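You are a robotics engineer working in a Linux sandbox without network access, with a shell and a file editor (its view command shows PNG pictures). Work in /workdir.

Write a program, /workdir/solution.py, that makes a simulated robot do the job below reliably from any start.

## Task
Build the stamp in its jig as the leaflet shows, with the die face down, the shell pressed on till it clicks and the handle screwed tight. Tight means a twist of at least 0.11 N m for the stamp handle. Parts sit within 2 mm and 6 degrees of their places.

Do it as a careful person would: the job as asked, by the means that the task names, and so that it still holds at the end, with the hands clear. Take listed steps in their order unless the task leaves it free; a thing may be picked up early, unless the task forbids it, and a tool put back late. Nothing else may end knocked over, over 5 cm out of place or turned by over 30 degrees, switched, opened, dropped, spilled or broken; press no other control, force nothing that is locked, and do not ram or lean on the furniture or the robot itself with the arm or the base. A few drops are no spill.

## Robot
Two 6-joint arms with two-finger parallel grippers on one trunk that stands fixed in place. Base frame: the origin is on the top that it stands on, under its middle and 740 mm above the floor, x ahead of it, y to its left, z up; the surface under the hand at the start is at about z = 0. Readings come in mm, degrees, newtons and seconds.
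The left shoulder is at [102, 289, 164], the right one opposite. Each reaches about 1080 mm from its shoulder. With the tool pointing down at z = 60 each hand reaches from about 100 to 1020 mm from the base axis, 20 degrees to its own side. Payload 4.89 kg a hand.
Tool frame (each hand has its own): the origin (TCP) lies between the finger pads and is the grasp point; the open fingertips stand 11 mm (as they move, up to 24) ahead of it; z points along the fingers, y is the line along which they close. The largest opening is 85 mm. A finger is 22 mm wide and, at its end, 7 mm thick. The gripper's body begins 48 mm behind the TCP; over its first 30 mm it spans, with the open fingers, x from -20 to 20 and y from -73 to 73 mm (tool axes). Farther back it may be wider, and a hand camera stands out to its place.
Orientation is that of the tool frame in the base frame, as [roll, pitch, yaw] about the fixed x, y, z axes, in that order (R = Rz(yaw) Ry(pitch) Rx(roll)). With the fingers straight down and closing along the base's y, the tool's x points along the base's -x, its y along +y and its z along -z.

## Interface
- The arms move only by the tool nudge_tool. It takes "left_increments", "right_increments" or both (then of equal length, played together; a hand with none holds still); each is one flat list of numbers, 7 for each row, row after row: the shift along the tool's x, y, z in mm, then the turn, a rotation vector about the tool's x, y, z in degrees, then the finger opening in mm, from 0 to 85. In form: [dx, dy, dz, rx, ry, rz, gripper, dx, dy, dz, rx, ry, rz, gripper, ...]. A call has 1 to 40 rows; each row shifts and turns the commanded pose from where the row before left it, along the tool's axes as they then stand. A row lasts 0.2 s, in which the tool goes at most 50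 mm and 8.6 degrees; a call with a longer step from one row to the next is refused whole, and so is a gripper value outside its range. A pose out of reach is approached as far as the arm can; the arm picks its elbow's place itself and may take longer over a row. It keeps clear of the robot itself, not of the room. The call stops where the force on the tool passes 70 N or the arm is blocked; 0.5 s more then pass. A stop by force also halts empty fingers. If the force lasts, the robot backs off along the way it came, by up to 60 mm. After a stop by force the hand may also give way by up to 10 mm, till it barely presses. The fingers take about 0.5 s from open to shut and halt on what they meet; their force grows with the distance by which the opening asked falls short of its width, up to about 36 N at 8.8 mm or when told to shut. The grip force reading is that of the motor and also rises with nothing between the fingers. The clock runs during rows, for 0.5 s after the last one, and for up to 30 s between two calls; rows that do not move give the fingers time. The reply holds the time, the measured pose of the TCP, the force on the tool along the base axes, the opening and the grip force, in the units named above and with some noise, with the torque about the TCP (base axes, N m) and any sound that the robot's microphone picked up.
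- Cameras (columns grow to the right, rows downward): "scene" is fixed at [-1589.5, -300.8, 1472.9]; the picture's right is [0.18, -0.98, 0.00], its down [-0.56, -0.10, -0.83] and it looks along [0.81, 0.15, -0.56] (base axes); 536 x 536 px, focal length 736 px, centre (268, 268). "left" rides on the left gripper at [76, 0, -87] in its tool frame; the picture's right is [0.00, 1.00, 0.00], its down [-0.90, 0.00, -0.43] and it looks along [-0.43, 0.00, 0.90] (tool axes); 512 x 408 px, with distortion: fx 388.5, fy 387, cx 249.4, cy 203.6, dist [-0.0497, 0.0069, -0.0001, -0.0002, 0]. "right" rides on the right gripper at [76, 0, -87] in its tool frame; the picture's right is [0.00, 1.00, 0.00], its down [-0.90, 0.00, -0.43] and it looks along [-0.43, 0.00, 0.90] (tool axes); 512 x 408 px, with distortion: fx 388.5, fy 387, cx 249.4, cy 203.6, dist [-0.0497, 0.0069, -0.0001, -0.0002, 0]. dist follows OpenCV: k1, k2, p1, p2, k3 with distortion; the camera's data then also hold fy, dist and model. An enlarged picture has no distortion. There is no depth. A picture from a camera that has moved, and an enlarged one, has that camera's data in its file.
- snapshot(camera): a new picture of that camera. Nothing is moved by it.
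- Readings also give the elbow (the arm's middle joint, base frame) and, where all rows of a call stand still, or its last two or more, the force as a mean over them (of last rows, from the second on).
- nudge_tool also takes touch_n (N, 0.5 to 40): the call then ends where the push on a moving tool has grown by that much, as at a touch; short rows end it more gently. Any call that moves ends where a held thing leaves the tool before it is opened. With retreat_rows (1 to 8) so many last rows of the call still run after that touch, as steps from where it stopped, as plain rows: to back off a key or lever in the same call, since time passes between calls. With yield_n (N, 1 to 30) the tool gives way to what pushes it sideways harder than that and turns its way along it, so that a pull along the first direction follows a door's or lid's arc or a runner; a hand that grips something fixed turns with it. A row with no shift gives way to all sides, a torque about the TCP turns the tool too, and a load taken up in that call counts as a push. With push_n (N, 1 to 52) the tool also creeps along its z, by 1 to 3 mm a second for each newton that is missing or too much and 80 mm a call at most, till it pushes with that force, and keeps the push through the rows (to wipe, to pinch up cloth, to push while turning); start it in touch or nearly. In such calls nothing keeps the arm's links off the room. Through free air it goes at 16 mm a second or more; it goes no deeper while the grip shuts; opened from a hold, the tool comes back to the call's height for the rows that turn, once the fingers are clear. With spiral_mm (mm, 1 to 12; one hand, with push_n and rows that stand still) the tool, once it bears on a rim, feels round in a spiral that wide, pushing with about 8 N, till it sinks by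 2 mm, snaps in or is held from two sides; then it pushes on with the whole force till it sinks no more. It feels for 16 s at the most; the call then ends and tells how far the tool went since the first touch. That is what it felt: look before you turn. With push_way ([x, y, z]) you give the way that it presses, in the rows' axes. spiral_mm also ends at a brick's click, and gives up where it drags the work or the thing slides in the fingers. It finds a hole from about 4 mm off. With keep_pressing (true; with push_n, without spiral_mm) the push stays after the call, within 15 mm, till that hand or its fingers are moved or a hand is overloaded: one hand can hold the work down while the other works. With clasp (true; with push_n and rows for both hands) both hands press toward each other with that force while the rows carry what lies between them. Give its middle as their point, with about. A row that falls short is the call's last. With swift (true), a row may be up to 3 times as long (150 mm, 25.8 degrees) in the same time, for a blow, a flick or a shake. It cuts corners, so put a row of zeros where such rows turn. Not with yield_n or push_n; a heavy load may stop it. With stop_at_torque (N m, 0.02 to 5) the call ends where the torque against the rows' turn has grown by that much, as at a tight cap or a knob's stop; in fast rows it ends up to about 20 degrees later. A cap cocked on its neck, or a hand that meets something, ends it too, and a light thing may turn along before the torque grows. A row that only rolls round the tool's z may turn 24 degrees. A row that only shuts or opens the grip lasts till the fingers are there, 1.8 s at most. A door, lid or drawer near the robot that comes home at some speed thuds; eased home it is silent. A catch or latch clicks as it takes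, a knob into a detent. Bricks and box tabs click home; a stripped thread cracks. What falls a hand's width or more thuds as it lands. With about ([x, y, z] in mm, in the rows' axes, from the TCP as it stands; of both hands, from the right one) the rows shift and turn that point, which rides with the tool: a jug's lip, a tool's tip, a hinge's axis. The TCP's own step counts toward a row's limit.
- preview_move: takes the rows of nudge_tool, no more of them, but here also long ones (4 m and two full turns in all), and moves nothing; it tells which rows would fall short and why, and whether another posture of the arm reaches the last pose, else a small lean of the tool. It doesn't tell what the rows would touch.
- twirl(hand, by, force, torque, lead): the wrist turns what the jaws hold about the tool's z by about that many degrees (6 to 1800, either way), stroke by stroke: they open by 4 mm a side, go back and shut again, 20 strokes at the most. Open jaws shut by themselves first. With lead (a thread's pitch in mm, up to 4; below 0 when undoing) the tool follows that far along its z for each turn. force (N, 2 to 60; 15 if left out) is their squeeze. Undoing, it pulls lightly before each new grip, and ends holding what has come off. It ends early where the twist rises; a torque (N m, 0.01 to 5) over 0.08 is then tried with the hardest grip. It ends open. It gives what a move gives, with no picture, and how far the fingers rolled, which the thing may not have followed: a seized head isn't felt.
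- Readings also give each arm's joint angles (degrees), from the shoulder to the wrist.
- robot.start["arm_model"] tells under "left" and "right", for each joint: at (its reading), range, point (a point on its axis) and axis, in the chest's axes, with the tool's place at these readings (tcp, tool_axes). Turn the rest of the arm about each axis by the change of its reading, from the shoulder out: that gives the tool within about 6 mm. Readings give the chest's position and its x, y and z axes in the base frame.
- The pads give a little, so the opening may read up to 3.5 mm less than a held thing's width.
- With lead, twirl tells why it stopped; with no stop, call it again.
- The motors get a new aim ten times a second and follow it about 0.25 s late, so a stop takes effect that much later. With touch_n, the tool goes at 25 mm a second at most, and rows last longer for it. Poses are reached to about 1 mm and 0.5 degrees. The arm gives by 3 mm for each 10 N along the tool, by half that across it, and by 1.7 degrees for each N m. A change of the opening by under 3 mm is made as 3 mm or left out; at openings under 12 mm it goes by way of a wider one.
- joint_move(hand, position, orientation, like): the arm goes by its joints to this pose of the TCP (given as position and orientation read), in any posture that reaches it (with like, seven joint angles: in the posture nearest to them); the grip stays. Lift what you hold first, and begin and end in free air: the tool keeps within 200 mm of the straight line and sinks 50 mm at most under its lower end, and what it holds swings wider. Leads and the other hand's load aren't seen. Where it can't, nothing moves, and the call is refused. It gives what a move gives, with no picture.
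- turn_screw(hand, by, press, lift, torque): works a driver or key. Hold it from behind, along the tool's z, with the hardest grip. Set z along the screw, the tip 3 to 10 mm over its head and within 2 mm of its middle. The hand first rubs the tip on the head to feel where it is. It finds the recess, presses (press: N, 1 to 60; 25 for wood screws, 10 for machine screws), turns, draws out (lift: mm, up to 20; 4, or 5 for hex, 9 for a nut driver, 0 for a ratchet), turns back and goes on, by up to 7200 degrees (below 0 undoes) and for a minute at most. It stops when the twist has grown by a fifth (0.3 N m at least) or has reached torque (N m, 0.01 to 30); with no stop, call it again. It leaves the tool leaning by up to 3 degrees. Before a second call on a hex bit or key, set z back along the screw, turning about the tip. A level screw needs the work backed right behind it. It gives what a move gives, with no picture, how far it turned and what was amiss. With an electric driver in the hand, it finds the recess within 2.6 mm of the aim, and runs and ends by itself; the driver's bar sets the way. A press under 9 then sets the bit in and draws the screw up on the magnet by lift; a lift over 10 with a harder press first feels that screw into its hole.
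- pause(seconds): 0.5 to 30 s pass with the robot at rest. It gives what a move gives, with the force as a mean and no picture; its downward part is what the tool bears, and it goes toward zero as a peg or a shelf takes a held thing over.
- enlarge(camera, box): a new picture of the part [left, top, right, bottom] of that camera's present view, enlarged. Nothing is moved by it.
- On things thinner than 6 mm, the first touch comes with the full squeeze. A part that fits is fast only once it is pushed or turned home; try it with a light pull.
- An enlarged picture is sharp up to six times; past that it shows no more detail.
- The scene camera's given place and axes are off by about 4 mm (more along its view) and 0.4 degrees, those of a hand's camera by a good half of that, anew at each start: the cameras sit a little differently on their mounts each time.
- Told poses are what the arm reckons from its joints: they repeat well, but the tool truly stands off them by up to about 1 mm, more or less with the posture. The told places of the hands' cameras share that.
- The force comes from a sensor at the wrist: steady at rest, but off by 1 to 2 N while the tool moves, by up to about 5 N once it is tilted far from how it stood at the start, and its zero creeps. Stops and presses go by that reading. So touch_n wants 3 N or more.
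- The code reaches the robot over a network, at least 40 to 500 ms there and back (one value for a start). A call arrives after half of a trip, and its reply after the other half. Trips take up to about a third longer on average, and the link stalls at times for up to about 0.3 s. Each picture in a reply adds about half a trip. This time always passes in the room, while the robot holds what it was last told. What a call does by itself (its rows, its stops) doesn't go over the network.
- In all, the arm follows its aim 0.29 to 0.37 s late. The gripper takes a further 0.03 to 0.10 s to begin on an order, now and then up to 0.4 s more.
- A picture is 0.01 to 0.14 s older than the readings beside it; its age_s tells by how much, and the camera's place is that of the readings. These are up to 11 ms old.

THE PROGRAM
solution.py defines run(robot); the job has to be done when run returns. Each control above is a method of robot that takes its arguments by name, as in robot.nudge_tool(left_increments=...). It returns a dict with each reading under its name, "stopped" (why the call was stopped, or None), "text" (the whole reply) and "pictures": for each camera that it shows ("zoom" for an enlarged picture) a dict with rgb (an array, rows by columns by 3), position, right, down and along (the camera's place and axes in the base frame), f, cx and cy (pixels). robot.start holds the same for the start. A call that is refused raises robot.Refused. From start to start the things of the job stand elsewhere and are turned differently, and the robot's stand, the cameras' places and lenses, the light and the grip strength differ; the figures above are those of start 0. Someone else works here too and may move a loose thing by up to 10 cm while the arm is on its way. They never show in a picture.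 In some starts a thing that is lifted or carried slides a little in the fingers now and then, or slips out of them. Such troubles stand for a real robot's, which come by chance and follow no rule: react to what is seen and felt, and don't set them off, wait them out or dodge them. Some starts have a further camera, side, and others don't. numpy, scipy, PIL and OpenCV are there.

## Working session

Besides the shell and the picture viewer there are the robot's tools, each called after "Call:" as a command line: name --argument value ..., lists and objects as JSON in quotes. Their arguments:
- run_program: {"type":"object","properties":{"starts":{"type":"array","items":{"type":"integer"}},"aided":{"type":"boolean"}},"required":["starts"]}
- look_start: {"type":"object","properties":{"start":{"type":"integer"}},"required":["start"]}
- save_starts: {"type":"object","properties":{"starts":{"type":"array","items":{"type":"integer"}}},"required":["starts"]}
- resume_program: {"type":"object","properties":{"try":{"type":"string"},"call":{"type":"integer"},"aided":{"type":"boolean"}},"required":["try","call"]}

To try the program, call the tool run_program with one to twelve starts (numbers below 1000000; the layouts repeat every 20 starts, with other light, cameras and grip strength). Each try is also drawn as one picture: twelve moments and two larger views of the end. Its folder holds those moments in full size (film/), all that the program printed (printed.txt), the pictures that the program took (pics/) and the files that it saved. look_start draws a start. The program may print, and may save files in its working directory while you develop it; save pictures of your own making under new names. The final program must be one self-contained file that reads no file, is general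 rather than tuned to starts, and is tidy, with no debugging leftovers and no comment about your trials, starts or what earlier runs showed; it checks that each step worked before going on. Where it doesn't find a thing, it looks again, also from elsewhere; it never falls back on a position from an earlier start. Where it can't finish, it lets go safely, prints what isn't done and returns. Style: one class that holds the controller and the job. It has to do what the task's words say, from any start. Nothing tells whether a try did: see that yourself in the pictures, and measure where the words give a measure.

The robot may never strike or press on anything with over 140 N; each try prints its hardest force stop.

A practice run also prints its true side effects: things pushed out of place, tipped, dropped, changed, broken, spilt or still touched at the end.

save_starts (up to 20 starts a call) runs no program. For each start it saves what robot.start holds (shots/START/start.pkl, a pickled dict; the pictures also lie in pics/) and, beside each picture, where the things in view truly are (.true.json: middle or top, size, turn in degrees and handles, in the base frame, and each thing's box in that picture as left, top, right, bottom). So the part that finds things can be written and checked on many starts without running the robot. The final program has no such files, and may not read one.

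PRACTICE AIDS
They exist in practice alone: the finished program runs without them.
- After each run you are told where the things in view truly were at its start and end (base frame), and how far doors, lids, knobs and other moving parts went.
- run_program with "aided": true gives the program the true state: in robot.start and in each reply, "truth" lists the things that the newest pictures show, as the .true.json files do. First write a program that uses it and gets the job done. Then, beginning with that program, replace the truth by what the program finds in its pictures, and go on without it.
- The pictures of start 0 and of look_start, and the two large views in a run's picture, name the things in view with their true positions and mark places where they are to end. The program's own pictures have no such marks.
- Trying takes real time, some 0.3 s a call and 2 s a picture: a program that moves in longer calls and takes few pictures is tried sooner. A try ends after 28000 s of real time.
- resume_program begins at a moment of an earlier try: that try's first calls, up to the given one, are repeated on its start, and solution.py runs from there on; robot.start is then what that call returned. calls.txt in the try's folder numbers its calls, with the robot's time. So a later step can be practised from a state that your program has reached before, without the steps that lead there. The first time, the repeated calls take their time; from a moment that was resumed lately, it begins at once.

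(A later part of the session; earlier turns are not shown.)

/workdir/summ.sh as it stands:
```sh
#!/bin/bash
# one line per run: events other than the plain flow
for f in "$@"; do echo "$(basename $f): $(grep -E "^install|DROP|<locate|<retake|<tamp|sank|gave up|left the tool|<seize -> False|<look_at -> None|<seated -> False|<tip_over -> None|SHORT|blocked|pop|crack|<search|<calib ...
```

Call:
run_program --starts '[500,502,503,504,505,506,508,512,513,516,517,519]' --aided true

```text
start 500: the program ran to its end; ended at 1314 s after 732 calls; force stops 0; side effects: none; picture: runs/053_start500/film.png
truly, at the start (base frame, mm): stamp frame middle [397.0, 38.0, 8.0], turned -32.0 degrees; stamp die middle [400.0, 161.0, 5.0], turned -108.0 degrees; ink felt middle [212.0, 164.0, 5.0], turned -149.0 degrees; stamp shell middle [213.0, -141.0, 14.0], turned -159.0 degrees; stamp handle middle [164.0, 83.0, 14.0], turned 84.0 degrees; leaflet middle [571.0, 75.0, 133.0], turned -87.0 degrees; pack of photo paper middle [612.0, 607.0, 39.0], turned -93.0 degrees; pack of photo paper middle [610.0, 610.0, 13.0], turned -86.0 degrees
truly, at the end (base frame, mm): stamp frame middle [290.0, 50.0, 20.0], turned 89.0 degrees; stamp die middle [290.0, 49.0, 17.0], turned -91.0 degrees; ink felt middle [290.0, 49.0, 27.0], turned -91.0 degrees; stamp shell middle [290.0, 50.0, 33.0], turned -91.0 degrees; stamp handle middle [290.0, 50.0, 66.0], turned -86.0 degrees; leaflet middle [571.0, 75.0, 133.0], turned -87.0 degrees
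The stamp is built.

start 502: the program ran to its end; ended at 1060 s after 586 calls; force stops 0; side effects: none; picture: runs/053_start502/film.png
truly, at the start (base frame, mm): stamp frame middle [364.0, -183.0, 8.0], turned -37.0 degrees; leaflet middle [635.0, -72.0, 133.0], turned -86.0 degrees; pack of photo paper middle [662.0, 557.0, 39.0], turned -93.0 degrees; pack of photo paper middle [660.0, 560.0, 13.0], turned -86.0 degrees; box of label rolls middle [700.0, -550.0, 31.0], turned -97.0 degrees
truly, at the end (base frame, mm): stamp frame middle [340.0, 0.0, 20.0], turned -91.0 degrees; stamp shell middle [340.0, 0.0, 33.0], turned -91.0 degrees; stamp handle middle [340.0, 0.0, 66.0], turned 109.0 degrees; leaflet middle [635.0, -72.0, 133.0], turned -86.0 degrees
The stamp is built.

start 503: the program ran to its end; ended at 1261 s after 695 calls; force stops 0; side effects: none; picture: runs/053_start503/film.png
truly, at the start (base frame, mm): stamp frame middle [211.0, -190.0, 8.0], turned 18.0 degrees; stamp die middle [274.0, 231.0, 5.0], turned 75.0 degrees; ink felt middle [354.0, -150.0, 5.0], turned -32.0 degrees; stamp shell middle [45.0, -110.0, 14.0], turned -151.0 degrees; stamp handle middle [72.0, -261.0, 14.0], turned -84.0 degrees; leaflet middle [544.0, -32.0, 133.0], turned -88.0 degrees; box of label rolls middle [600.0, -600.0, 31.0], turned -97.0 degrees
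truly, at the end (base frame, mm): stamp frame middle [240.0, -50.0, 20.0], turned 89.0 degrees; stamp shell middle [240.0, -50.0, 33.0], turned 89.0 degrees; stamp handle middle [240.0, -50.0, 66.0], turned -141.0 degrees; leaflet middle [544.0, -32.0, 133.0], turned -88.0 degrees
The stamp is built.

start 504: the program ran to its end; ended at 1388 s after 709 calls; force stops 0; side effects: none; picture: runs/053_start504/film.png
truly, at the start (base frame, mm): stamp frame middle [230.0, 94.0, 8.0], turned 131.0 degrees; stamp die middle [418.0, -46.0, 5.0], turned -133.0 degrees; ink felt middle [202.0, 210.0, 5.0], turned -12.0 degrees; stamp shell middle [222.0, -88.0, 14.0], turned -59.0 degrees; stamp handle middle [322.0, -245.0, 14.0], turned 172.0 degrees; leaflet middle [626.0, 32.0, 133.0], turned -86.0 degrees; box of label rolls middle [700.0, -500.0, 31.0], turned -97.0 degrees
truly, at the end (base frame, mm): stamp frame middle [340.0, 49.0, 20.0], turned 90.0 degrees; stamp die middle [340.0, 50.0, 17.0], turned -90.0 degrees; ink felt middle [340.0, 50.0, 27.0], turned -90.0 degrees; stamp shell middle [340.0, 49.0, 33.0], turned -90.0 degrees; stamp handle middle [340.0, 49.0, 66.0], turned 20.0 degrees; leaflet middle [626.0, 32.0, 133.0], turned -86.0 degrees
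The stamp is built.

start 505: the program ran to its end; ended at 1243 s after 774 calls; force stops 0; side effects: none; picture: runs/053_start505/film.png
truly, at the start (base frame, mm): stamp frame middle [128.0, 130.0, 8.0], turned -45.0 degrees; stamp die middle [174.0, 46.0, 5.0], turned -138.0 degrees; ink felt middle [336.0, 142.0, 5.0], turned 155.0 degrees; stamp shell middle [146.0, -47.0, 14.0], turned 97.0 degrees; stamp handle middle [325.0, -167.0, 14.0], turned 134.0 degrees; leaflet middle [607.0, -75.0, 133.0], turned -95.0 degrees; pack of photo paper middle [612.0, 557.0, 39.0], turned -93.0 degrees; pack of photo paper middle [610.0, 560.0, 13.0], turned -86.0 degrees
truly, at the end (base frame, mm): stamp frame middle [290.0, 0.0, 20.0], turned 89.0 degrees; stamp shell middle [290.0, 0.0, 33.0], turned 89.0 degrees; stamp handle middle [290.0, 0.0, 66.0], turned 128.0 degrees; leaflet middle [607.0, -75.0, 133.0], turned -95.0 degrees
The stamp is built.

start 506: the program ran to its end; ended at 1342 s after 722 calls; force stops 0; side effects: none; picture: runs/053_start506/film.png
truly, at the start (base frame, mm): stamp frame middle [270.0, -147.0, 8.0], turned 179.0 degrees; stamp die middle [377.0, 198.0, 5.0], turned -59.0 degrees; ink felt middle [131.0, 84.0, 5.0], turned -154.0 degrees; stamp shell middle [392.0, -59.0, 14.0], turned -168.0 degrees; stamp handle middle [380.0, -222.0, 14.0], turned 33.0 degrees; box of label rolls middle [650.0, -550.0, 31.0], turned -97.0 degrees; leaflet middle [592.0, -64.0, 133.0], turned -99.0 degrees; pack of photo paper middle [612.0, 557.0, 39.0], turned -93.0 degrees; pack of photo paper middle [610.0, 560.0, 13.0], turned -86.0 degrees
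truly, at the end (base frame, mm): stamp frame middle [290.0, 0.0, 20.0], turned -90.0 degrees; stamp die middle [290.0, 0.0, 17.0], turned -90.0 degrees; ink felt middle [290.0, 0.0, 27.0], turned -90.0 degrees; stamp shell middle [290.0, 0.0, 33.0], turned 90.0 degrees; stamp handle middle [290.0, 0.0, 66.0], turned 102.0 degrees; leaflet middle [592.0, -64.0, 133.0], turned -99.0 degrees
The stamp is built.

start 508: the program ran to its end; ended at 1066 s after 604 calls; force stops 1, the hardest at 70 N; side effects: none; picture: runs/053_start508/film.png
truly, at the start (base frame, mm): stamp frame middle [287.0, 76.0, 8.0], turned -22.0 degrees; stamp die middle [382.0, 69.0, 5.0], turned -30.0 degrees; ink felt middle [326.0, 143.0, 5.0], turned 154.0 degrees; stamp shell middle [466.0, 17.0, 14.0], turned 171.0 degrees; stamp handle middle [262.0, -160.0, 14.0], turned -12.0 degrees; leaflet middle [638.0, -168.0, 133.0], turned -90.0 degrees; pack of photo paper middle [662.0, 507.0, 39.0], turned -93.0 degrees; pack of photo paper middle [660.0, 510.0, 13.0], turned -86.0 degrees
truly, at the end (base frame, mm): stamp frame middle [340.0, -50.0, 20.0], turned -91.0 degrees; stamp die middle [340.0, -50.0, 17.0], turned -91.0 degrees; ink felt middle [340.0, -50.0, 27.0], turned 89.0 degrees; stamp shell middle [340.0, -50.0, 33.0], turned -91.0 degrees; stamp handle middle [340.0, -50.0, 66.0], turned 21.0 degrees; leaflet middle [638.0, -168.0, 133.0], turned -90.0 degrees
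The stamp is built.

start 512: the program ran to its end; ended at 1356 s after 725 calls; force stops 0; side effects: none; picture: runs/053_start512/film.png
truly, at the start (base frame, mm): stamp frame middle [288.0, 120.0, 8.0], turned -146.0 degrees; stamp die middle [291.0, 12.0, 5.0], turned -141.0 degrees; ink felt middle [394.0, -246.0, 5.0], turned -114.0 degrees; stamp shell middle [228.0, -190.0, 14.0], turned -145.0 degrees; stamp handle middle [420.0, -43.0, 14.0], turned -125.0 degrees; leaflet middle [647.0, -2.0, 133.0], turned -94.0 degrees; pack of photo paper middle [662.0, 457.0, 39.0], turned -93.0 degrees; box of label rolls middle [700.0, -650.0, 31.0], turned -97.0 degrees; pack of photo paper middle [660.0, 460.0, 13.0], turned -86.0 degrees
truly, at the end (base frame, mm): stamp frame middle [340.0, -100.0, 20.0], turned 89.0 degrees; stamp die middle [340.0, -100.0, 17.0], turned 89.0 degrees; ink felt middle [340.0, -100.0, 27.0], turned 89.0 degrees; stamp shell middle [340.0, -100.0, 33.0], turned 89.0 degrees; stamp handle middle [340.0, -100.0, 66.0], turned 164.0 degrees; leaflet middle [647.0, -2.0, 133.0], turned -94.0 degrees
The stamp is built.

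start 513: the program ran to its end; ended at 1146 s after 570 calls; force stops 0; side effects: none; picture: runs/053_start513/film.png
truly, at the start (base frame, mm): stamp frame middle [169.0, 67.0, 8.0], turned 95.0 degrees; stamp die middle [160.0, -40.0, 5.0], turned 32.0 degrees; ink felt middle [344.0, -204.0, 5.0], turned -38.0 degrees; stamp shell middle [207.0, -145.0, 14.0], turned -37.0 degrees; stamp handle middle [436.0, -88.0, 14.0], turned -124.0 degrees; box of label rolls middle [650.0, -600.0, 31.0], turned -97.0 degrees; leaflet middle [610.0, -91.0, 133.0], turned -91.0 degrees
truly, at the end (base frame, mm): stamp frame middle [290.0, -50.0, 20.0], turned 89.0 degrees; stamp shell middle [290.0, -50.0, 33.0], turned 89.0 degrees; stamp handle middle [290.0, -50.0, 66.0], turned -142.0 degrees; leaflet middle [610.0, -91.0, 133.0], turned -91.0 degrees
The stamp is built.

start 516: the program ran to its end; ended at 1370 s after 720 calls; force stops 0; side effects: none; picture: runs/053_start516/film.png
truly, at the start (base frame, mm): stamp frame middle [138.0, 52.0, 8.0], turned -71.0 degrees; stamp die middle [436.0, 160.0, 5.0], turned 90.0 degrees; ink felt middle [271.0, 107.0, 5.0], turned -32.0 degrees; stamp shell middle [383.0, -89.0, 14.0], turned -67.0 degrees; stamp handle middle [216.0, -166.0, 14.0], turned 96.0 degrees; leaflet middle [557.0, -138.0, 133.0], turned -98.0 degrees; pack of photo paper middle [612.0, 507.0, 39.0], turned -93.0 degrees; pack of photo paper middle [610.0, 510.0, 13.0], turned -86.0 degrees
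truly, at the end (base frame, mm): stamp frame middle [290.0, -50.0, 20.0], turned -91.0 degrees; stamp die middle [290.0, -50.0, 17.0], turned -91.0 degrees; ink felt middle [290.0, -50.0, 27.0], turned 89.0 degrees; stamp shell middle [290.0, -50.0, 33.0], turned 89.0 degrees; stamp handle middle [290.0, -50.0, 66.0], turned -111.0 degrees; leaflet middle [557.0, -138.0, 133.0], turned -98.0 degrees
The stamp is built.

start 517: the program ran to its end; ended at 1407 s after 731 calls; force stops 0; side effects: none; picture: runs/053_start517/film.png
truly, at the start (base frame, mm): leaflet middle [615.0, -50.0, 133.0], turned -106.0 degrees; box of label rolls middle [700.0, -550.0, 31.0], turned -97.0 degrees
truly, at the end (base frame, mm): stamp frame middle [340.0, 0.0, 20.0], turned 89.0 degrees; stamp shell middle [340.0, 0.0, 33.0], turned -91.0 degrees; stamp handle middle [340.0, 0.0, 66.0], turned 70.0 degrees; leaflet middle [615.0, -50.0, 133.0], turned -106.0 degrees
The stamp is built.

start 519: the program ran to its end; ended at 1203 s after 682 calls; force stops 0; side effects: none; picture: runs/053_start519/film.png
truly, at the start (base frame, mm): stamp frame middle [199.0, -54.0, 8.0], turned 31.0 degrees; stamp die middle [294.0, 357.0, 5.0], turned -14.0 degrees; ink felt middle [473.0, 7.0, 5.0], turned 136.0 degrees; stamp shell middle [418.0, 151.0, 14.0], turned 13.0 degrees; stamp handle middle [334.0, -204.0, 14.0], turned 36.0 degrees; leaflet middle [648.0, -105.0, 133.0], turned -84.0 degrees
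truly, at the end (base frame, mm): stamp frame middle [340.0, 0.0, 20.0], turned 89.0 degrees; stamp die middle [341.0, 0.0, 17.0], turned -91.0 degrees; ink felt middle [341.0, 0.0, 27.0], turned 89.0 degrees; stamp shell middle [340.0, 0.0, 33.0], turned 90.0 degrees; stamp handle middle [340.0, 0.0, 66.0], turned -120.0 degrees; leaflet middle [648.0, -105.0, 133.0], turned -84.0 degrees
The stamp is built.
```

```bash
cd /workdir; ./summ.sh runs/053_*; grep -n -B22 -A22 -i "70 N\|force passed\|overload\|force on the tool" runs/053_start508/log.txt | cut -c1-220 | head -120; grep -n "^ *!" runs/053_start508/log.txt | cut -c1-200
```

```text
053_start500: s cal |fr s D cF x L0 L0 |di D cF x L42 L0 D cF x L0 miss s |fe D cF x L25 L0 |sh D cF x L21 slip cF L12 L0 |ha D cF RF L0 D cF RF L86 gone L0 
053_start502: s cal |fr s D slip cF L0 |di slip cF L0 D cF x L180 miss tipfail L0 tamp |fe D cF x L31 L0 |sh D cF x L0 spiral |ha D cF RF L86 D cF RF L0 
053_start503: s cal |fr s D cF x L0 L0 miss s |di D cF x L27 L0 D cF x L30 L0 |fe D slip cF L17 L0 |sh D cF x L0 |ha cal D cF RF L85 D slip cF L86 gone L86 
053_start504: s cal |fr s D cF x L0 |di D cF x L0 D cF x L32 L0 |fe D cF x L0 L0 |sh D cF x L30 L0 slip cF L0 spiral L149 L0 slip cF L0 |ha D cF RF L0 D cF RF L85 slip 
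053_start505: s cal |fr s D cF x L0 L0 |di D cF x L42 L0 D cF x L21 L0 |fe D cF x L26 slip cF L0 |sh D cF x L0 |ha D cF RF Lnone s L85 D cF RF L86 
053_start506: s cal |fr s D cF x L16 L0 |di miss L0 D cF x L27 slip cF L0 D cF x L30 L0 |fe D cF x L0 |sh D cF x L30 L0 slip |ha D cF RF L111 D slip cF L0 
053_start508: s cal |fr s miss L0 D cF x L0 |di slip cF L0 D cF |fe D cF x L0 slip cF L0 |sh D cF x L19 L0 spiral L0 slip |ha D cF RF L85 D cF RF L86 
053_start512: s cal |fr s D cF x L0 L0 miss s |di D cF x L30 L0 D cF x L36 L0 |fe D cF x L19 L0 |sh D cF x L18 L0 slip cF L0 |ha D cF RF L86 D cF RF L85 
053_start513: s cal |fr s D cF x L0 |di D cF x L14 L0 D cF x L9 L0 tamp |fe D cF x L0 |sh D cF x L90 L0 |ha D cF RF L0 D cF RF L85 
053_start516: s cal |fr s D slip cF L0 |di cal D cF x L31 L0 D cF x L180 miss tipfail L0 |fe D cF x L33 L0 |sh D cF x L180 slip cF L180 L0 slip |ha D cF RF L86 D slip cF L86 gone L0 
053_start517: s cal |fr s D cF x L0 L0 |di D cF x L43 L0 D cF x L28 L0 |fe D cF x L0 L0 |sh D cF x L15 L0 |ha D cF RF Lnone s L85 D cF RF L0 
053_start519: s cal |fr s D cF x L0 |di cal miss L0 D cF x L26 L0 D cF x L180 miss tipfail L0 |fe D cF x L39 L0 |sh D cF x L24 L0 spiral |ha D cF RF L86 D cF RF L0 
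19-    spot <shape=die place=[381.4,67.5,0] score=0.96 yaw=150.3> from [381,69,0] true [382,69,5] y-30.0 t0 #28
20-    spot <shape=felt place=[327,141.8,0] score=0.97 yaw=154.1> from [327,141,0] true [326,143,5] y154.0 t0 #28
21-    spot <shape=shell place=[465.9,15,0] score=0.87 yaw=171.7> from [468,15,0] true [466,17,14] y171.0 t0 #28
22-    spot <shape=lying handle place=[258.6,-146.8,0] score=0.86 yaw=98.8> from [258,-147,0] true [262,-160,14] y-12.0 t85 #28
23-    spot <shape=frame place=[286.2,75,0] score=0.87 yaw=157.6> from [285,78,0] true [287,76,8] y-22.0 t0 #31
24-    spot <shape=die place=[380.8,68.1,0] score=0.93 yaw=150.1> from [381,69,0] true [382,69,5] y-30.0 t0 #31
25-    spot <shape=felt place=[325.8,141.8,0] score=0.97 yaw=154> from [327,141,0] true [326,143,5] y154.0 t0 #31
26-    spot <shape=shell place=[464.1,13,0] score=0.82 yaw=169.1> from [468,21,0] true [466,17,14] y171.0 t0 #31
27-    spot <shape=lying handle place=[259.6,-145.8,0] score=0.81 yaw=99.2> from [258,-144,0] true [262,-160,14] y-12.0 t85 #34
28-    spot <shape=shell place=[466.7,16.1,0] score=0.88 yaw=171.2> from [468,18,0] true [466,17,14] y171.0 t0 #37
29-  <search -> None @[320.2,-0,298.8,0,-0.3] w=85.2  
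30-  pick(<shape=frame place=[286.2,75,0] score=0.87 yaw=157.6>) t=65.7 #38
31-    choose_grip(<shape=frame place=[286.2,75,0] score=0.87 yaw=157.6>) t=65.7 #38
32-      swing_to(left,90) t=65.7 #38
33-      <swing_to -> None @[320.2,-0,298.8,0,-0.3] w=85.2  
34-      swing_to(right,None) t=65.7 #38
35-      <swing_to -> None @[320.2,-0,298.8,0,-0.3] w=85.2  
36-    <choose_grip -> <place=[286.2,75,9.3] yaw=67.6 width=54.2 opening=70.2 proper=True cost=-18.4> @[341,-49.8,110.1,0,0.3] w=85.2  
37-    look_at(<shape=frame place=[286.2,75,0] score=0.87 yaw=157.6>,67.6) t=67.7 #40
38-      fit <shape=frame place=[287.1,76,0] score=0.84 yaw=157.8> from [286.2,75,0] true [287,76,8] y-22.0 t0 #42
39-    <look_at -> <shape=frame place=[287.1,76,0] score=0.84 yaw=157.8> @[286.7,75.1,88.5,67.3,0.1] w=85.2  
40-    seize(<shape=frame place=[287.1,76,0] score=0.84 yaw=157.8>,<place=[287.1,76,9.3] yaw=67.8 width=54.2 opening=70.2 proper=True cost=-18.4>,[287.1,76,29.3,67.8,0]) t=71.1 #42
41:      ! nudge_tool #44 stopped in row 11 (right hand): the force on the tool changed by as much as was asked; the commanded pose now   [286.9, 76.1, 31.7] F [-0.6, -0.7, 1.9] w 70.4 
42-    <seize -> False @[286.9,76.1,31.7,67.8,0.1] w=70.4  
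43-  <pick -> False @[286.9,76.1,31.7,67.8,0.1] w=70.4  
44-  locate(frame,[286.2,75,7.7]) t=75.4 #44
45-    pose <shape=frame place=[240.7,116.3,-1.15] score=0.69 yaw=153.4>
46-    pose <shape=frame place=[240.6,116.3,8.6] score=0.5 yaw=-26.8 tilt=179>
47-  <locate -> <shape=frame place=[240.7,116.3,0] score=0.69 yaw=153.4> @[310.7,20.1,130.1,114.7,0] w=85.2 true [240,116,8] y-26.0 t0 
48-  pick(<shape=frame place=[240.7,116.3,0] score=0.69 yaw=153.4>) t=95.2 #60
49-    choose_grip(<shape=frame place=[240.7,116.3,0] score=0.69 yaw=153.4>) t=95.2 #60
50-      swing_to(left,90) t=95.2 #60
51-      <swing_to -> None @[310.7,20.1,130.1,114.7,0] w=85.2  
52-      swing_to(right,None) t=95.2 #60
53-      <swing_to -> None @[310.7,20.1,130.1,114.7,0] w=85.2  
54-    <choose_grip -> <place=[240.7,116.3,9.3] yaw=63.4 width=54.2 opening=70.2 proper=True cost=-18.5> @[340.7,-49.3,108.9,-0.2,0.3] w=85.2  
55-    look_at(<shape=frame place=[240.7,116.3,0] score=0.69 yaw=153.4>,63.4) t=102.7 #62
56-      fit <shape=frame place=[240.6,115.8,0] score=0.87 yaw=153.4> from [240.7,116.3,0] true [240,116,8] y-26.0 t0 #64
57-    <look_at -> <shape=frame place=[240.6,115.8,0] score=0.87 yaw=153.4> @[240.2,115.6,88.1,63.3,-0] w=85.2  
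58-    seize(<shape=frame place=[240.6,115.8,0] score=0.87 yaw=153.4>,<place=[240.6,115.8,9.3] yaw=63.4 width=54.2 opening=70.2 proper=True cost=-18.5>,[240.6,115.8,29.3,63.4,0]) t=105.8 #64
59-    <seize -> True @[239.8,116,29.2,63.8,-0] w=53.9  
60-  <pick -> True @[239.8,116,29.2,63.8,-0] w=53.9  
61-  insert(frame) t=111.8 #67
62-    carry([339.8,-50.1,0,-0.31,0]) t=111.8 #67
63-      DROP frame at 83 row 5 of 12
--
69-  locate(frame,[319.2,-16.1,55.4]) t=120.7 #73
70-    pose <shape=frame place=[287.3,37.9,-1.23] score=0.67 yaw=123.3>
71-    pose <shape=frame place=[287.2,37.7,9.2] score=0.52 yaw=-56.2 tilt=177>
72-  <locate -> <shape=frame place=[287.3,37.9,0] score=0.67 yaw=123.3> @[343.9,-69.5,130,114.7,0] w=84.9 true [287,38,8] y-57.0 t0 
73-  pick(<shape=frame place=[287.3,37.9,0] score=0.67 yaw=123.3>) t=138.3 #89
74-    choose_grip(<shape=frame place=[287.3,37.9,0] score=0.67 yaw=123.3>) t=138.3 #89
75-      swing_to(left,90) t=138.3 #89
76-      <swing_to -> None @[343.9,-69.5,130,114.7,0] w=84.9  
77-      swing_to(right,None) t=138.3 #89
78-      <swing_to -> None @[343.9,-69.5,130,114.7,0] w=84.9  
79-    <choose_grip -> <place=[287.3,37.9,2.5] yaw=-56.7 width=38 opening=54 proper=True cost=-17.5> @[339.7,-50.6,110.2,-0.2,0.3] w=84.9  
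80-    look_at(<shape=frame place=[287.3,37.9,0] score=0.67 yaw=123.3>,-56.7) t=146.5 #91
81-      fit <shape=frame place=[286.8,37.7,0] score=0.89 yaw=123.1> from [287.3,37.9,0] true [287,38,8] y-57.0 t0 #93
82-    <look_at -> <shape=frame place=[286.8,37.7,0] score=0.89 yaw=123.1> @[287.8,37.9,87.8,-56.8,-0.1] w=84.9  
83-    seize(<shape=frame place=[286.8,37.7,0] score=0.89 yaw=123.1>,<place=[286.8,37.7,2.5] yaw=-56.9 width=38 opening=54 proper=True cost=-17.5>,[286.8,37.7,25,-56.9,0]) t=149.4 #93
84-    <seize -> True @[287.1,37.6,25.7,-56.8,-0.1] w=38.1  
85-  <pick -> True @[287.1,37.6,25.7,-56.8,-0.1] w=38.1  
86-  insert(frame) t=155.4 #96
87-    carry([340,-50.4,0,-90.3,0]) t=155.4 #96
88-    <carry -> True @[340,-50.6,51.8,-90.1,-0.1] w=38.1  
89-    settle([340,-50.4,51.8,-90.3,0]) t=159.1 #98
90-    <settle -> True @[340,-50.6,51.8,-90.1,-0.1] w=38.1  
91:    ! nudge_tool #99 stopped in row 9 (right hand): the force on the tool passed its limit at 70 N (the readings are from after the  [340.5, -50.4, 43.1] F [-1.1, -1.1, 5.8] w 27.9 
92-  <insert -> None @[340.3,-50.9,43.8,-90.1,-0] w=56.1  
93-  seated(frame) t=163.4 #100
94-    fit <shape=frame place=[339.2,-50.6,12] score=0.91 yaw=89.7> from [340,-50.1,12] true [339,-51,20] y-90.0 t0 #103
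95-    probe(frame) t=168.5 #103
96:      ! nudge_tool #105 stopped in row 15 (right hand): the force on the tool changed by as much as was asked; the commanded pose now   [339.4, -51.3, 49.2] F [-0.2, -1.0, 0.9] w 46.5 
97-    <probe -> -0.21 @[339.4,-51.3,49.2,-0.3,0.2] w=46.5  
98-  <seated -> True @[339.4,-51.3,49.2,-0.3,0.2] w=46.5 true [339,-51,20] y-90.0 t0 
99-<install -> None @[339.4,-51.3,49.2,-0.3,0.2] w=46.5  
100-install(die) t=173.5 #105
101-  pick(<shape=die place=[380.8,68.1,0] score=0.93 yaw=150.1>) t=173.5 #105
102-    choose_grip(<shape=die place=[380.8,68.1,0] score=0.93 yaw=150.1>) t=173.5 #105
103-      swing_to(left,90) t=175.4 #106
104-      <swing_to -> None @[339.4,-50.9,110.4,-0.3,0.2] w=46.5  
105-      swing_to(right,None) t=175.4 #106
106-      <swing_to -> None @[339.4,-50.9,110.4,-0.3,0.2] w=46.5  
107-    <choose_grip -> <place=[380.8,68.1,4.3] yaw=60.1 width=48 opening=64 proper=True cost=-18.5> @[339.5,-50.9,109.3,-0.3,-0.3] w=46.5  
108-    look_at(<shape=die place=[380.8,68.1,0] score=0.93 yaw=150.1>,60.1) t=176.7 #108
109-      fit <shape=die place=[381.8,68.9,0] score=0.98 yaw=150.1> from [380.8,68.1,0] true [382,69,5] y-30.0 t0 #110
110-      BADGE die -0.39 1 true [382,69,5] y-30.0 t0
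111-    <look_at -> <shape=die place=[381.8,68.9,0] score=0.98 yaw=150.1> @[380.7,68.7,85.4,60.2,-0.2] w=85.2  
112-    seize(<shape=die place=[381.8,68.9,0] score=0.98 yaw=150.1>,<place=[381.8,68.9,4.3] yaw=60.1 width=48 opening=64 proper=True cost=-18.5>,[381.8,68.9,25.4,60.1,0]) t=179.8 #110
113-    <seize -> True @[381.9,69.3,24.9,60.2,0.2] w=48.0  
114-  <pick -> True @[381.9,69.3,24.9,60.2,0.2] w=48.0  
115-  insert(die) t=185.8 #113
116-    carry([339.7,-50.7,0,-0.33,0]) t=185.8 #113
117-      ! nudge_tool #114 stopped in row 5 (right hand): the held thing left the tool; the commanded pose is now the measured one  [381.5, 68.9, 44.6] F [-0.8, -1.6, -0.4] w 38.4 
118-    <carry -> False @[381.5,68.9,44.6,60.2,0.2] w=66.3  
--
123-  <locate -> <shape=die place=[381.3,68.7,0] score=0.58 yaw=151.2> @[407.3,14.9,130.4,114.9,0.1] w=85.2 true [382,69,5] y-30.0 t0 
124-  pick(<shape=die place=[381.3,68.7,0] score=0.58 yaw=151.2>) t=208.6 #131
125-    choose_grip(<shape=die place=[381.3,68.7,0] score=0.58 yaw=151.2>) t=208.6 #131
126-      swing_to(left,90) t=208.6 #131
127-      <swing_to -> None @[407.3,14.9,130.4,114.9,0.1] w=85.2  
128-      swing_to(right,None) t=208.6 #131
129-      <swing_to -> None @[407.3,14.9,130.4,114.9,0.1] w=85.2  
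130-    <choose_grip -> <place=[381.3,68.7,4.3] yaw=61.2 width=48 opening=64 proper=True cost=-18.5> @[338.7,-50.8,109.1,-0.3,0.3] w=85.2  
131-    look_at(<shape=die place=[381.3,68.7,0] score=0.58 yaw=151.2>,61.2) t=215.1 #133
132-      fit <shape=die place=[381.8,69,0] score=0.98 yaw=150.1> from [381.3,68.7,0] true [382,69,5] y-30.0 t0 #135
133-      BADGE die -0.38 1 true [382,69,5] y-30.0 t0
134-    <look_at -> <shape=die place=[381.8,69,0] score=0.98 yaw=150.1> @[381.1,69,84.4,61.3,-0.1] w=85.2  
135-    seize(<shape=die place=[381.8,69,0] score=0.98 yaw=150.1>,<place=[381.8,69,4.3] yaw=60.1 width=48 opening=64 proper=True cost=-18.5>,[381.8,69,25.4,60.1,0]) t=218.2 #135
136-    <seize -> True @[381.9,68.9,25,60.3,-0.1] w=48.0  
137-  <pick -> True @[381.9,68.9,25,60.3,-0.1] w=48.0  
138-  insert(die) t=224.2 #138
139-    carry([339.2,-50.6,0,-0.33,0]) t=224.2 #138
140-      DROP die at 8 row 8 of 11
141-    <carry -> False @[338.3,-51.1,60.9,2.5,-0] w=66.0  
142-  <insert -> None @[338.3,-51.1,60.9,2.5,-0] w=66.0  
143-  seated(die) t=230.4 #141
144-    probe(die) t=233.2 #143
145:      ! nudge_tool #145 stopped in row 20 (right hand): the force on the tool changed by as much as was asked; the commanded pose now   [339.1, -51.0, 46.0] F [-0.6, -1.0, 0.6] w 15.5 
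41:      ! nudge_tool #44 stopped in row 11 (right hand): the force on the tool changed by as much as was asked; the commanded pose now   [286.9, 76.1, 31.7] F [-0.6, -0.7, 1.9] w 70.4 
91:    ! nudge_tool #99 stopped in row 9 (right hand): the force on the tool passed its limit at 70 N (the readings are from after the  [340.5, -50.4, 43.1] F [-1.1, -1.1, 5.8] w 27.9 
96:      ! nudge_tool #105 stopped in row 15 (right hand): the force on the tool changed by as much as was asked; the commanded pose now   [339.4, -51.3, 49.2] F [-0.2, -1.0, 0.9] w 46.5 
117:      ! nudge_tool #114 stopped in row 5 (right hand): the held thing left the tool; the commanded pose is now the measured one  [381.5, 68.9, 44.6] F [-0.8, -1.6, -0.4] w 38.4 
145:      ! nudge_tool #145 stopped in row 20 (right hand): the force on the tool changed by as much as was asked; the commanded pose now   [339.1, -51.0, 46.0] F [-0.6, -1.0, 0.6] w 15.5 
189:      ! nudge_tool #184 stopped in row 17 (right hand): the held thing left the tool; the commanded pose is now the measured one  [200.0, 79.5, 37.5] F [0.9, -1.1, 0.9] w 38.4 
218:      ! nudge_tool #219 stopped in row 15 (right hand): the force on the tool changed by as much as was asked; the commanded pose now   [339.6, -50.7, 54.6] F [-0.1, -0.4, 2.7] w 23.6 
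266:      ! nudge_tool #259 stopped in row 9 (right hand): the force on the tool changed by as much as was asked; the commanded pose now l  [200.1, 80.1, 29.0] F [-0.1, -0.1, 1.7] w 59.5 
292:    ! nudge_tool #288 stopped in row 9 (right hand): the force on the tool changed by as much as was asked; the commanded pose now l  [339.3, -50.7, 49.1] F [0.9, -1.2, 2.0] w 59.5 
293:    ! nudge_tool #289 stopped in row 3 (right hand): it sank and bears again, or is held from two sides; the commanded pose is now t  [340.7, -49.0, 49.2] F [1.0, -1.4, 0.9] w 59.5 
297:      ! nudge_tool #292 stopped in row 4 (right hand): the force on the tool changed by as much as was asked; the commanded pose now l  [201.5, 82.8, 33.4] F [-0.1, -0.5, 1.4] w 59.5 
298:      ! nudge_tool #293 stopped in row 2 (right hand): the force on the tool changed by as much as was asked; the commanded pose now l  [201.5, 82.8, 33.4] F [-0.3, -0.4, 1.3] w 59.5 
324:    ! nudge_tool #320 stopped in row 12 (right hand): the force on the tool changed by as much as was asked; the commanded pose now   [339.5, -50.5, 45.0] F [-0.1, -0.1, 2.4] w 59.5 
330:      ! nudge_tool #326 stopped in row 12 (right hand): the force on the tool changed by as much as was asked; the commanded pose now   [339.4, -50.7, 60.7] F [0.1, -1.3, 1.9] w 30.4 
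333:      ! nudge_tool #331 None snap [340.2, -50.1, 59.4] F [-4.3, -2.7, 24.5] w 27.6 
334:      ! nudge_tool #332 stopped in row 3 (right hand): the held thing left the tool; the commanded pose is now the measured one  [339.4, -51.6, 65.8] F [-0.1, -0.8, 0.7] w 30.4 
336:        ! nudge_tool #335 stopped in row 13 (right hand): the force on the tool changed by as much as was asked; the commanded pose now   [339.9, -50.7, 59.4] F [0.1, -0.7, 1.7] w 30.4 
362:      ! nudge_tool #348 stopped in row 9 (right hand): the force on the tool changed by as much as was asked; the commanded pose now l  [199.8, 80.4, 32.6] F [-0.6, -0.2, 2.1] w 29.1 
374:        ! nudge_tool #360 stopped in row 10 (right hand): the force on the tool changed by as much as was asked; the commanded pose now   [198.6, 79.6, 54.0] F [0.0, -0.8, 4.4] w 29.4 
421:      ! nudge_tool #404 stopped in row 10 (right hand): the force on the tool changed by as much as was asked; the commanded pose now   [200.4, 79.9, 31.1] F [-0.5, -0.3, 2.1] w 29.1 
430:        ! nudge_tool #414 stopped in row 10 (right hand): the force on the tool changed by as much as was asked; the commanded pose now   [200.7, 80.0, 53.5] F [-0.1, -1.4, 4.5] w 29.4 
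477:      ! nudge_tool #457 stopped in row 10 (right hand): the force on the tool changed by as much as was asked; the commanded pose now   [200.1, 80.8, 30.5] F [-0.1, -0.3, 2.3] w 29.4 
486:        ! nudge_tool #467 stopped in row 12 (right hand): the force on the tool changed by as much as was asked; the commanded pose now   [200.4, 81.5, 51.2] F [-0.2, -1.8, 4.0] w 29.4 
540:      ! nudge_tool #545 stopped in row 29 (right hand): the torque grew by the amount asked; the commanded pose is now the measured on  [339.3, -50.6, 96.8] F [1.1, 1.1, 1.9] w 29.4 
559:      ! nudge_tool #600 stopped in row 9 (right hand): the force on the tool changed by as much as was asked; the commanded pose now l  [339.6, -50.7, 118.1] F [-0.1, -1.1, 3.0] w 4.3 
563:        ! nudge_tool #603 stopped in row 9 (right hand): the force on the tool changed by as much as was asked; the commanded pose now l  [339.6, -50.7, 118.2] F [0.2, -0.5, 2.1] w 4.3 
```

```bash
cd /workdir; sed -n 96,102p runs/053_start508/calls.txt | cut -c1-400; ls runs/053_start508 runs/053_start508/film | head -60; grep -l "limit at 70" runs/*/log.txt | head -20; grep -h "limit at 70" -B3 runs/*/log.txt | cut -c1-220 | tail -60
```

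```text
96 155.4 s nudge_tool
97 157.1 s nudge_tool
98 159.1 s nudge_tool
99 161.7 s nudge_tool
100 163.4 s nudge_tool
101 165.1 s nudge_tool
102 168.5 s nudge_tool
runs/053_start508:
calls.txt
film
film.png
fit042.jpg
fit064.jpg
fit073.jpg
fit093.jpg
fit103.jpg
fit110.jpg
fit135.jpg
fit150.jpg
fit159.jpg
fit205.jpg
fit217.jpg
fit224.jpg
fit233.jpg
fit280.jpg
fit314.jpg
fit324.jpg
fit340.jpg
fit352.jpg
fit368.jpg
fit422.jpg
fit475.jpg
loc060.jpg
loc060.pkl
loc089.jpg
loc089.pkl
loc131.jpg
loc131.pkl
loc175.jpg
loc175.pkl
loc201.jpg
loc201.pkl
loc249.jpg
loc249.pkl
loc276.jpg
loc276.pkl
loc310.jpg
loc310.pkl
loc393.jpg
loc393.pkl
loc446.jpg
loc446.pkl
log.txt
pics
printed.txt
solution.py

runs/053_start508/film:
00_0s.png
01_41s.png
02_77s.png
03_116s.png
04_175s.png
05_245s.png
06_382s.png
07_533s.png
08_696s.png
runs/053_start508/log.txt
    <carry -> True @[340,-50.6,51.8,-90.1,-0.1] w=38.1  
    settle([340,-50.4,51.8,-90.3,0]) t=159.1 #98
    <settle -> True @[340,-50.6,51.8,-90.1,-0.1] w=38.1  
    ! nudge_tool #99 stopped in row 9 (right hand): the force on the tool passed its limit at 70 N (the readings are from after the  [340.5, -50.4, 43.1] F [-1.1, -1.1, 5.8] w 27.9 
```

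```bash
cd /workdir; grep -A12 "seize(<shape=frame.*width=38 .*proper=True" runs/*/log.txt | grep -E "<insert|! nudge|<seize" | cut -c1-260 | tail -70
```

```text
runs/026_start18/log.txt-      ! nudge_tool #44 stopped in row 10 (right hand): the force on the tool changed by as much as was asked; the commanded pose now   [265.6, 71.1, 30.3] F [0.6, 0.0, 1.2] w 54.5 
runs/026_start18/log.txt-    <seize -> False @[265.6,71.1,30.3,-21.9,-0.1] w=54.5  
runs/026_start7/log.txt-    <seize -> True @[262,49.2,25.2,8.5,0.1] w=38.1  
runs/026_start7/log.txt-  <insert -> None @[339.7,100,50.9,86.6,-0.2] w=56.1  
runs/030_start18/log.txt-    <seize -> True @[265.9,70.9,25.2,-22,-0.3] w=38.0  
runs/030_start18/log.txt-    ! nudge_tool #48 stopped in row 9 (right hand): the force on the tool changed by as much as was asked; the commanded pose now l  [339.6, -0.8, 37.3] F [0.4, -0.3, 0.5] w 38.0 
runs/030_start18/log.txt-  <insert -> None @[339.6,-0.8,37.3,-89.9,0.1] w=38.0  
runs/034_start24/log.txt-    <seize -> True @[237.5,152.8,25.2,-46.3,-0.1] w=37.9  
runs/034_start24/log.txt-  <insert -> None @[340.1,49.9,51.7,-90.3,0.2] w=56.0  
runs/043_start318/log.txt-  <seize -> True @[265,70.9,25.5,-21.7,-0.1] w=38.0  
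runs/043_start318/log.txt-  ! nudge_tool #64 stopped in row 9 (right hand): the force on the tool changed by as much as was asked; the commanded pose now l  [74.0, -70.6, 25.5] F [0.2, -0.2, 0.8] w 38.0 
runs/050_start411/log.txt-    <seize -> True @[134.7,64.6,25.1,-66.7,-0.2] w=38.0  
runs/050_start411/log.txt-    ! nudge_tool #116 stopped in row 10 (right hand): the force on the tool changed by as much as was asked; the commanded pose now   [240.5, 0.6, 37.0] F [-0.2, 0.0, 0.6] w 38.0 
runs/050_start411/log.txt-  <insert -> None @[240.5,0.6,37,-90.1,-0.2] w=38.0  
runs/051_start431/log.txt-    <seize -> True @[134.6,64.4,25.2,-66.9,-0] w=38.1  
runs/051_start431/log.txt-    ! nudge_tool #146 stopped in row 25 (right hand): the force on the tool changed by as much as was asked; the commanded pose now   [240.3, 0.4, 37.1] F [0.3, -0.4, 1.4] w 38.1 
runs/051_start431/log.txt-  <insert -> None @[240.3,0.4,37.1,-90,-0] w=38.1  
runs/052_start411/log.txt-    <seize -> True @[135.1,63.6,25.8,-66.9,0.1] w=38.0  
runs/052_start411/log.txt-    ! nudge_tool #115 stopped in row 10 (right hand): the force on the tool changed by as much as was asked; the commanded pose now   [239.7, -0.5, 37.7] F [0.2, 0.5, 0.6] w 38.0 
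runs/052_start411/log.txt-  <insert -> None @[239.7,-0.5,37.7,-89.6,-0] w=38.0  
runs/052_start418/log.txt-    <seize -> True @[265.4,71,24.9,-21.6,-0] w=38.0  
runs/052_start418/log.txt-    ! nudge_tool #112 stopped in row 10 (right hand): the force on the tool changed by as much as was asked; the commanded pose now   [340.1, -0.2, 36.9] F [0.0, 1.1, 1.1] w 38.0 
runs/052_start418/log.txt-  <insert -> None @[340.1,-0.2,36.9,-89.8,0.1] w=38.0  
runs/053_start508/log.txt-    <seize -> True @[287.1,37.6,25.7,-56.8,-0.1] w=38.1  
runs/053_start508/log.txt-    ! nudge_tool #99 stopped in row 9 (right hand): the force on the tool passed its limit at 70 N (the readings are from after the  [340.5, -50.4, 43.1] F [-1.1, -1.1, 5.8] w 27.9 
runs/053_start508/log.txt-  <insert -> None @[340.3,-50.9,43.8,-90.1,-0] w=56.1  
runs/053_start516/log.txt-    <seize -> True @[137.9,51.8,24.5,-71.3,-0] w=37.9  
runs/053_start516/log.txt-      ! nudge_tool #45 stopped in row 6 (right hand): the held thing left the tool; the commanded pose is now the measured one  [232.2, -10.8, 50.5] F [0.1, -0.3, -0.1] w 28.0 
runs/053_start516/log.txt-  <insert -> None @[232.1,-10.9,50.3,-82.6,-0] w=56.0  
```

View /workdir/runs/053_start508/fit103.jpg

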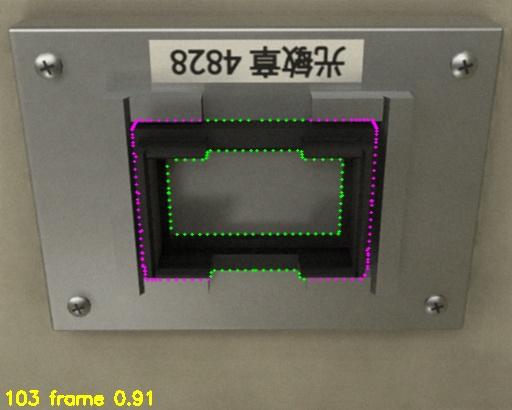

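```bash
cd /workdir; cat > solution.py <<'EOF'
import numpy as np
def run(robot):
    s = robot.start
    print(s['right_position'], s['right_grip_width'], s['right_contact_force'])
    r = robot.nudge_tool(right_increments=[0,0,1.79,0,0,0,28]*9 + [0,0,0,0,0,0,28]*2, touch_n=5)
    print(r['text'])
    robot.snapshot(camera='right')
EOF
```

```text
(no output)
```

Call:
resume_program --try "053_start508" --call 98 --aided true

```text
start 508: the program ran to its end; ended at 162 s after 2 calls; force stops 1, the hardest at 70 N; side effects: fs frame is still touched; picture: runs/054_start508/film.png
truly, at the start (base frame, mm): stamp frame middle [287.0, 76.0, 8.0], turned -22.0 degrees; stamp die middle [382.0, 69.0, 5.0], turned -30.0 degrees; ink felt middle [326.0, 143.0, 5.0], turned 154.0 degrees; stamp shell middle [466.0, 17.0, 14.0], turned 171.0 degrees; stamp handle middle [262.0, -160.0, 14.0], turned -12.0 degrees; leaflet middle [638.0, -168.0, 133.0], turned -90.0 degrees; pack of photo paper middle [662.0, 507.0, 39.0], turned -93.0 degrees; pack of photo paper middle [660.0, 510.0, 13.0], turned -86.0 degrees
truly, at the end (base frame, mm): stamp frame middle [339.0, -51.0, 20.0], turned -90.0 degrees; stamp die middle [382.0, 69.0, 5.0], turned -30.0 degrees; ink felt middle [326.0, 143.0, 5.0], turned 154.0 degrees; stamp shell middle [466.0, 17.0, 14.0], turned 171.0 degrees; stamp handle middle [262.0, -160.0, 14.0], turned -12.0 degrees; leaflet middle [638.0, -168.0, 133.0], turned -90.0 degrees
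[340.0, -50.7, 51.9] 38.1 [-0.9, -1.0, 0.1]
time: 161.6
left_position: [186.3, 639.6, 669.4]
left_orientation: [-179.8, 0.1, -90.2]
left_contact_force: [0.0, -0.6, 0.0]
left_ft_torque: [0.11, -0.01, 0.01]
left_grip_width: 85.2
left_gripper_force: 0.1
left_joint angles: [-92.2, -12.7, 0.0, 44.6, 32.0, 89.8, -2.4]
left_elbow: [70.8, 327.0, 579.1]
right_position: [340.6, -50.6, 42.6]
right_orientation: [179.8, -0.1, 89.9]
right_contact_force: [-0.4, -0.9, 5.6]
right_ft_torque: [0.05, -0.04, 0.02]
right_grip_width: 27.6
right_gripper_force: 0.0
right_joint angles: [36.0, 11.7, 0.0, 127.3, 139.2, 90.1, 126.1]
right_elbow: [125.9, -363.9, 580.1]
right joints allow a turn about the tool's z of: [40.0, -300.0]
chest position: [0.1, 0.0, 164.1]
chest axes: [[1.0, 0.0, 0.0001], [0.0, 1.0, 0.0], [-0.0001, 0.0, 1.0]]
stops so far: 1, the hardest at 70 N
stopped in row 9 (right hand): the force on the tool passed its limit at 70 N (the readings are from after the stop); the commanded pose is now the measured one
```

```bash
cd /workdir; cat > solution.py <<'EOF'
import numpy as np
def run(robot):
    s = robot.start
    print(s['right_position'], s['right_grip_width'], s['right_contact_force'])
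    for i in range(10):
        r = robot.nudge_tool(right_increments=[0,0,1.79,0,0,0,28] + [0,0,0,0,0,0,28]*2, touch_n=5)
        print(r['right_position'], r['right_grip_width'], r['right_contact_force'], r['stopped'], r.get('heard'))
        r2 = robot.snapshot(camera='right')
        print([ (t['centre'], t['yaw'], t['tilt']) for t in r2.get('truth', []) if 'frame' in t['name']])
        if r['stopped']: break
EOF
```

```text
(no output)
```

Call:
resume_program --try "053_start508" --call 98 --aided true

```text
start 508: the program ran to its end; ended at 172 s after 18 calls; force stops 0; side effects: fs frame is still touched; picture: runs/055_start508/film.png
truly, at the start (base frame, mm): stamp frame middle [287.0, 76.0, 8.0], turned -22.0 degrees; stamp die middle [382.0, 69.0, 5.0], turned -30.0 degrees; ink felt middle [326.0, 143.0, 5.0], turned 154.0 degrees; stamp shell middle [466.0, 17.0, 14.0], turned 171.0 degrees; stamp handle middle [262.0, -160.0, 14.0], turned -12.0 degrees; leaflet middle [638.0, -168.0, 133.0], turned -90.0 degrees; pack of photo paper middle [662.0, 507.0, 39.0], turned -93.0 degrees; pack of photo paper middle [660.0, 510.0, 13.0], turned -86.0 degrees
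truly, at the end (base frame, mm): stamp frame middle [340.0, -50.0, 20.0], turned -90.0 degrees; ink felt middle [326.0, 143.0, 5.0], turned 154.0 degrees; stamp shell middle [466.0, 17.0, 14.0], turned 171.0 degrees; stamp handle middle [262.0, -160.0, 14.0], turned -12.0 degrees; leaflet middle [638.0, -168.0, 133.0], turned -90.0 degrees
[340.0, -50.7, 51.9] 38.1 [-0.9, -1.0, 0.1]
[340.2, -50.4, 50.6] 38.1 [-0.7, -0.8, 0.3] None None
[([340.0, -50.0, 33.0], -90.0, 0)]
[340.0, -50.8, 48.7] 38.1 [-0.3, -0.7, 0.4] None None
[([340.0, -50.0, 31.0], -90.0, 0)]
[339.9, -50.4, 46.2] 38.1 [-0.6, -0.9, 0.7] None None
[([340.0, -50.0, 29.0], -90.0, 0)]
[340.2, -50.6, 45.2] 38.1 [-0.9, -1.5, 0.6] None None
[([340.0, -50.0, 28.0], -90.0, 0)]
[339.9, -50.4, 43.3] 38.1 [-1.2, -1.7, 0.4] None None
[([340.0, -50.0, 26.0], -90.0, 0)]
[339.8, -50.5, 41.1] 38.1 [-1.1, -0.9, 1.4] None None
[([340.0, -50.0, 23.0], -90.0, 0)]
[340.1, -50.5, 38.8] 38.1 [-0.3, -1.0, 0.5] None None
[([340.0, -50.0, 21.0], -90.0, 0)]
[340.4, -50.5, 37.8] 38.1 [-0.2, -0.4, -0.3] None None
[([340.0, -50.0, 20.0], -90.0, 0)]
[340.5, -50.5, 37.8] 38.1 [-0.2, -0.5, 0.3] stopped in row 3 (right hand): the force on the tool changed by as much as was asked; the commanded pose now lies on the row's line, as far along as the tool got None
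[([340.0, -50.0, 20.0], -90.0, 0)]
```

```bash
cd /workdir; cat > solution.py <<'EOF'
import numpy as np
def run(robot):
    s = robot.start
    print(s['right_position'], s['right_grip_width'], s['right_contact_force'])
    r = robot.nudge_tool(right_increments=[0,0,1.79,0,0,0,28]*6 + [0,0,0,0,0,0,28]*2, touch_n=5)
    print(r['right_position'], r['right_grip_width'], r['right_contact_force'], r['stopped'], r.get('heard'))
    r2 = robot.snapshot(camera='right')
    print([ (t['centre'], t['yaw'], t['tilt']) for t in r2.get('truth', []) if 'frame' in t['name']])
EOF
```

```text
(no output)
```

Call:
resume_program --try "053_start508" --call 98 --aided true

```text
start 508: the program ran to its end; ended at 162 s after 2 calls; force stops 0; side effects: fs frame is still touched; picture: runs/056_start508/film.png
truly, at the start (base frame, mm): stamp frame middle [287.0, 76.0, 8.0], turned -22.0 degrees; stamp die middle [382.0, 69.0, 5.0], turned -30.0 degrees; ink felt middle [326.0, 143.0, 5.0], turned 154.0 degrees; stamp shell middle [466.0, 17.0, 14.0], turned 171.0 degrees; stamp handle middle [262.0, -160.0, 14.0], turned -12.0 degrees; leaflet middle [638.0, -168.0, 133.0], turned -90.0 degrees; pack of photo paper middle [662.0, 507.0, 39.0], turned -93.0 degrees; pack of photo paper middle [660.0, 510.0, 13.0], turned -86.0 degrees
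truly, at the end (base frame, mm): stamp frame middle [340.0, -50.0, 24.0], turned -90.0 degrees; ink felt middle [326.0, 143.0, 5.0], turned 154.0 degrees; stamp shell middle [466.0, 17.0, 14.0], turned 171.0 degrees; stamp handle middle [262.0, -160.0, 14.0], turned -12.0 degrees; leaflet middle [638.0, -168.0, 133.0], turned -90.0 degrees
[340.0, -50.7, 51.9] 38.1 [-0.9, -1.0, 0.1]
[340.0, -50.4, 41.7] 38.1 [-1.0, -1.3, 0.8] None None
[([340.0, -50.0, 24.0], -90.0, 0)]
```

```bash
cd /workdir; sed -i 's/28\]\*6/28]*8/' solution.py; cat solution.py
```

```text
import numpy as np
def run(robot):
    s = robot.start
    print(s['right_position'], s['right_grip_width'], s['right_contact_force'])
    r = robot.nudge_tool(right_increments=[0,0,1.79,0,0,0,28]*8 + [0,0,0,0,0,0,28]*2, touch_n=5)
    print(r['right_position'], r['right_grip_width'], r['right_contact_force'], r['stopped'], r.get('heard'))
    r2 = robot.snapshot(camera='right')
    print([ (t['centre'], t['yaw'], t['tilt']) for t in r2.get('truth', []) if 'frame' in t['name']])
```

Call:
resume_program --try "053_start508" --call 98 --aided true

```text
start 508: the program ran to its end; ended at 162 s after 2 calls; force stops 0; side effects: fs frame is still touched; picture: runs/057_start508/film.png
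truly, at the start (base frame, mm): stamp frame middle [287.0, 76.0, 8.0], turned -22.0 degrees; stamp die middle [382.0, 69.0, 5.0], turned -30.0 degrees; ink felt middle [326.0, 143.0, 5.0], turned 154.0 degrees; stamp shell middle [466.0, 17.0, 14.0], turned 171.0 degrees; stamp handle middle [262.0, -160.0, 14.0], turned -12.0 degrees; leaflet middle [638.0, -168.0, 133.0], turned -90.0 degrees; pack of photo paper middle [662.0, 507.0, 39.0], turned -93.0 degrees; pack of photo paper middle [660.0, 510.0, 13.0], turned -86.0 degrees
truly, at the end (base frame, mm): stamp frame middle [341.0, -51.0, 20.0], turned -90.0 degrees; ink felt middle [326.0, 143.0, 5.0], turned 154.0 degrees; stamp shell middle [466.0, 17.0, 14.0], turned 171.0 degrees; stamp handle middle [262.0, -160.0, 14.0], turned -12.0 degrees; leaflet middle [638.0, -168.0, 133.0], turned -90.0 degrees
[340.0, -50.7, 51.9] 38.1 [-0.9, -1.0, 0.1]
[340.5, -50.6, 37.8] 38.1 [-0.7, -0.8, 1.3] stopped in row 10 (right hand): the force on the tool changed by as much as was asked; the commanded pose now lies on the row's line, as far along as the tool got None
[([341.0, -51.0, 20.0], -90.0, 0)]
```

```bash
cd /workdir; ls runs/054_start508/pics runs/054_start508/film runs/057_start508/pics; python - <<'EOF'
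import cv2, glob, numpy as np
a = sorted(glob.glob('runs/054_start508/pics/*right.png'))[-1]; b = sorted(glob.glob('runs/057_start508/pics/*right.png'))[-1]
print(a, b)
cv2.imwrite('/tmp/cmp.png', cv2.resize(np.hstack([cv2.imread(a), cv2.imread(b)]), None, fx=1.5, fy=1.5))
EOF
```

```text
runs/054_start508/film:
00_0s.png
01_17s.png
02_28s.png
03_41s.png
04_54s.png
05_66s.png
06_83s.png
07_95s.png
08_110s.png
09_126s.png
10_146s.png
11_162s.png

runs/054_start508/pics:
123_right.json
123_right.png

runs/057_start508/pics:
124_right.json
124_right.png
runs/054_start508/pics/123_right.png runs/057_start508/pics/124_right.png
```

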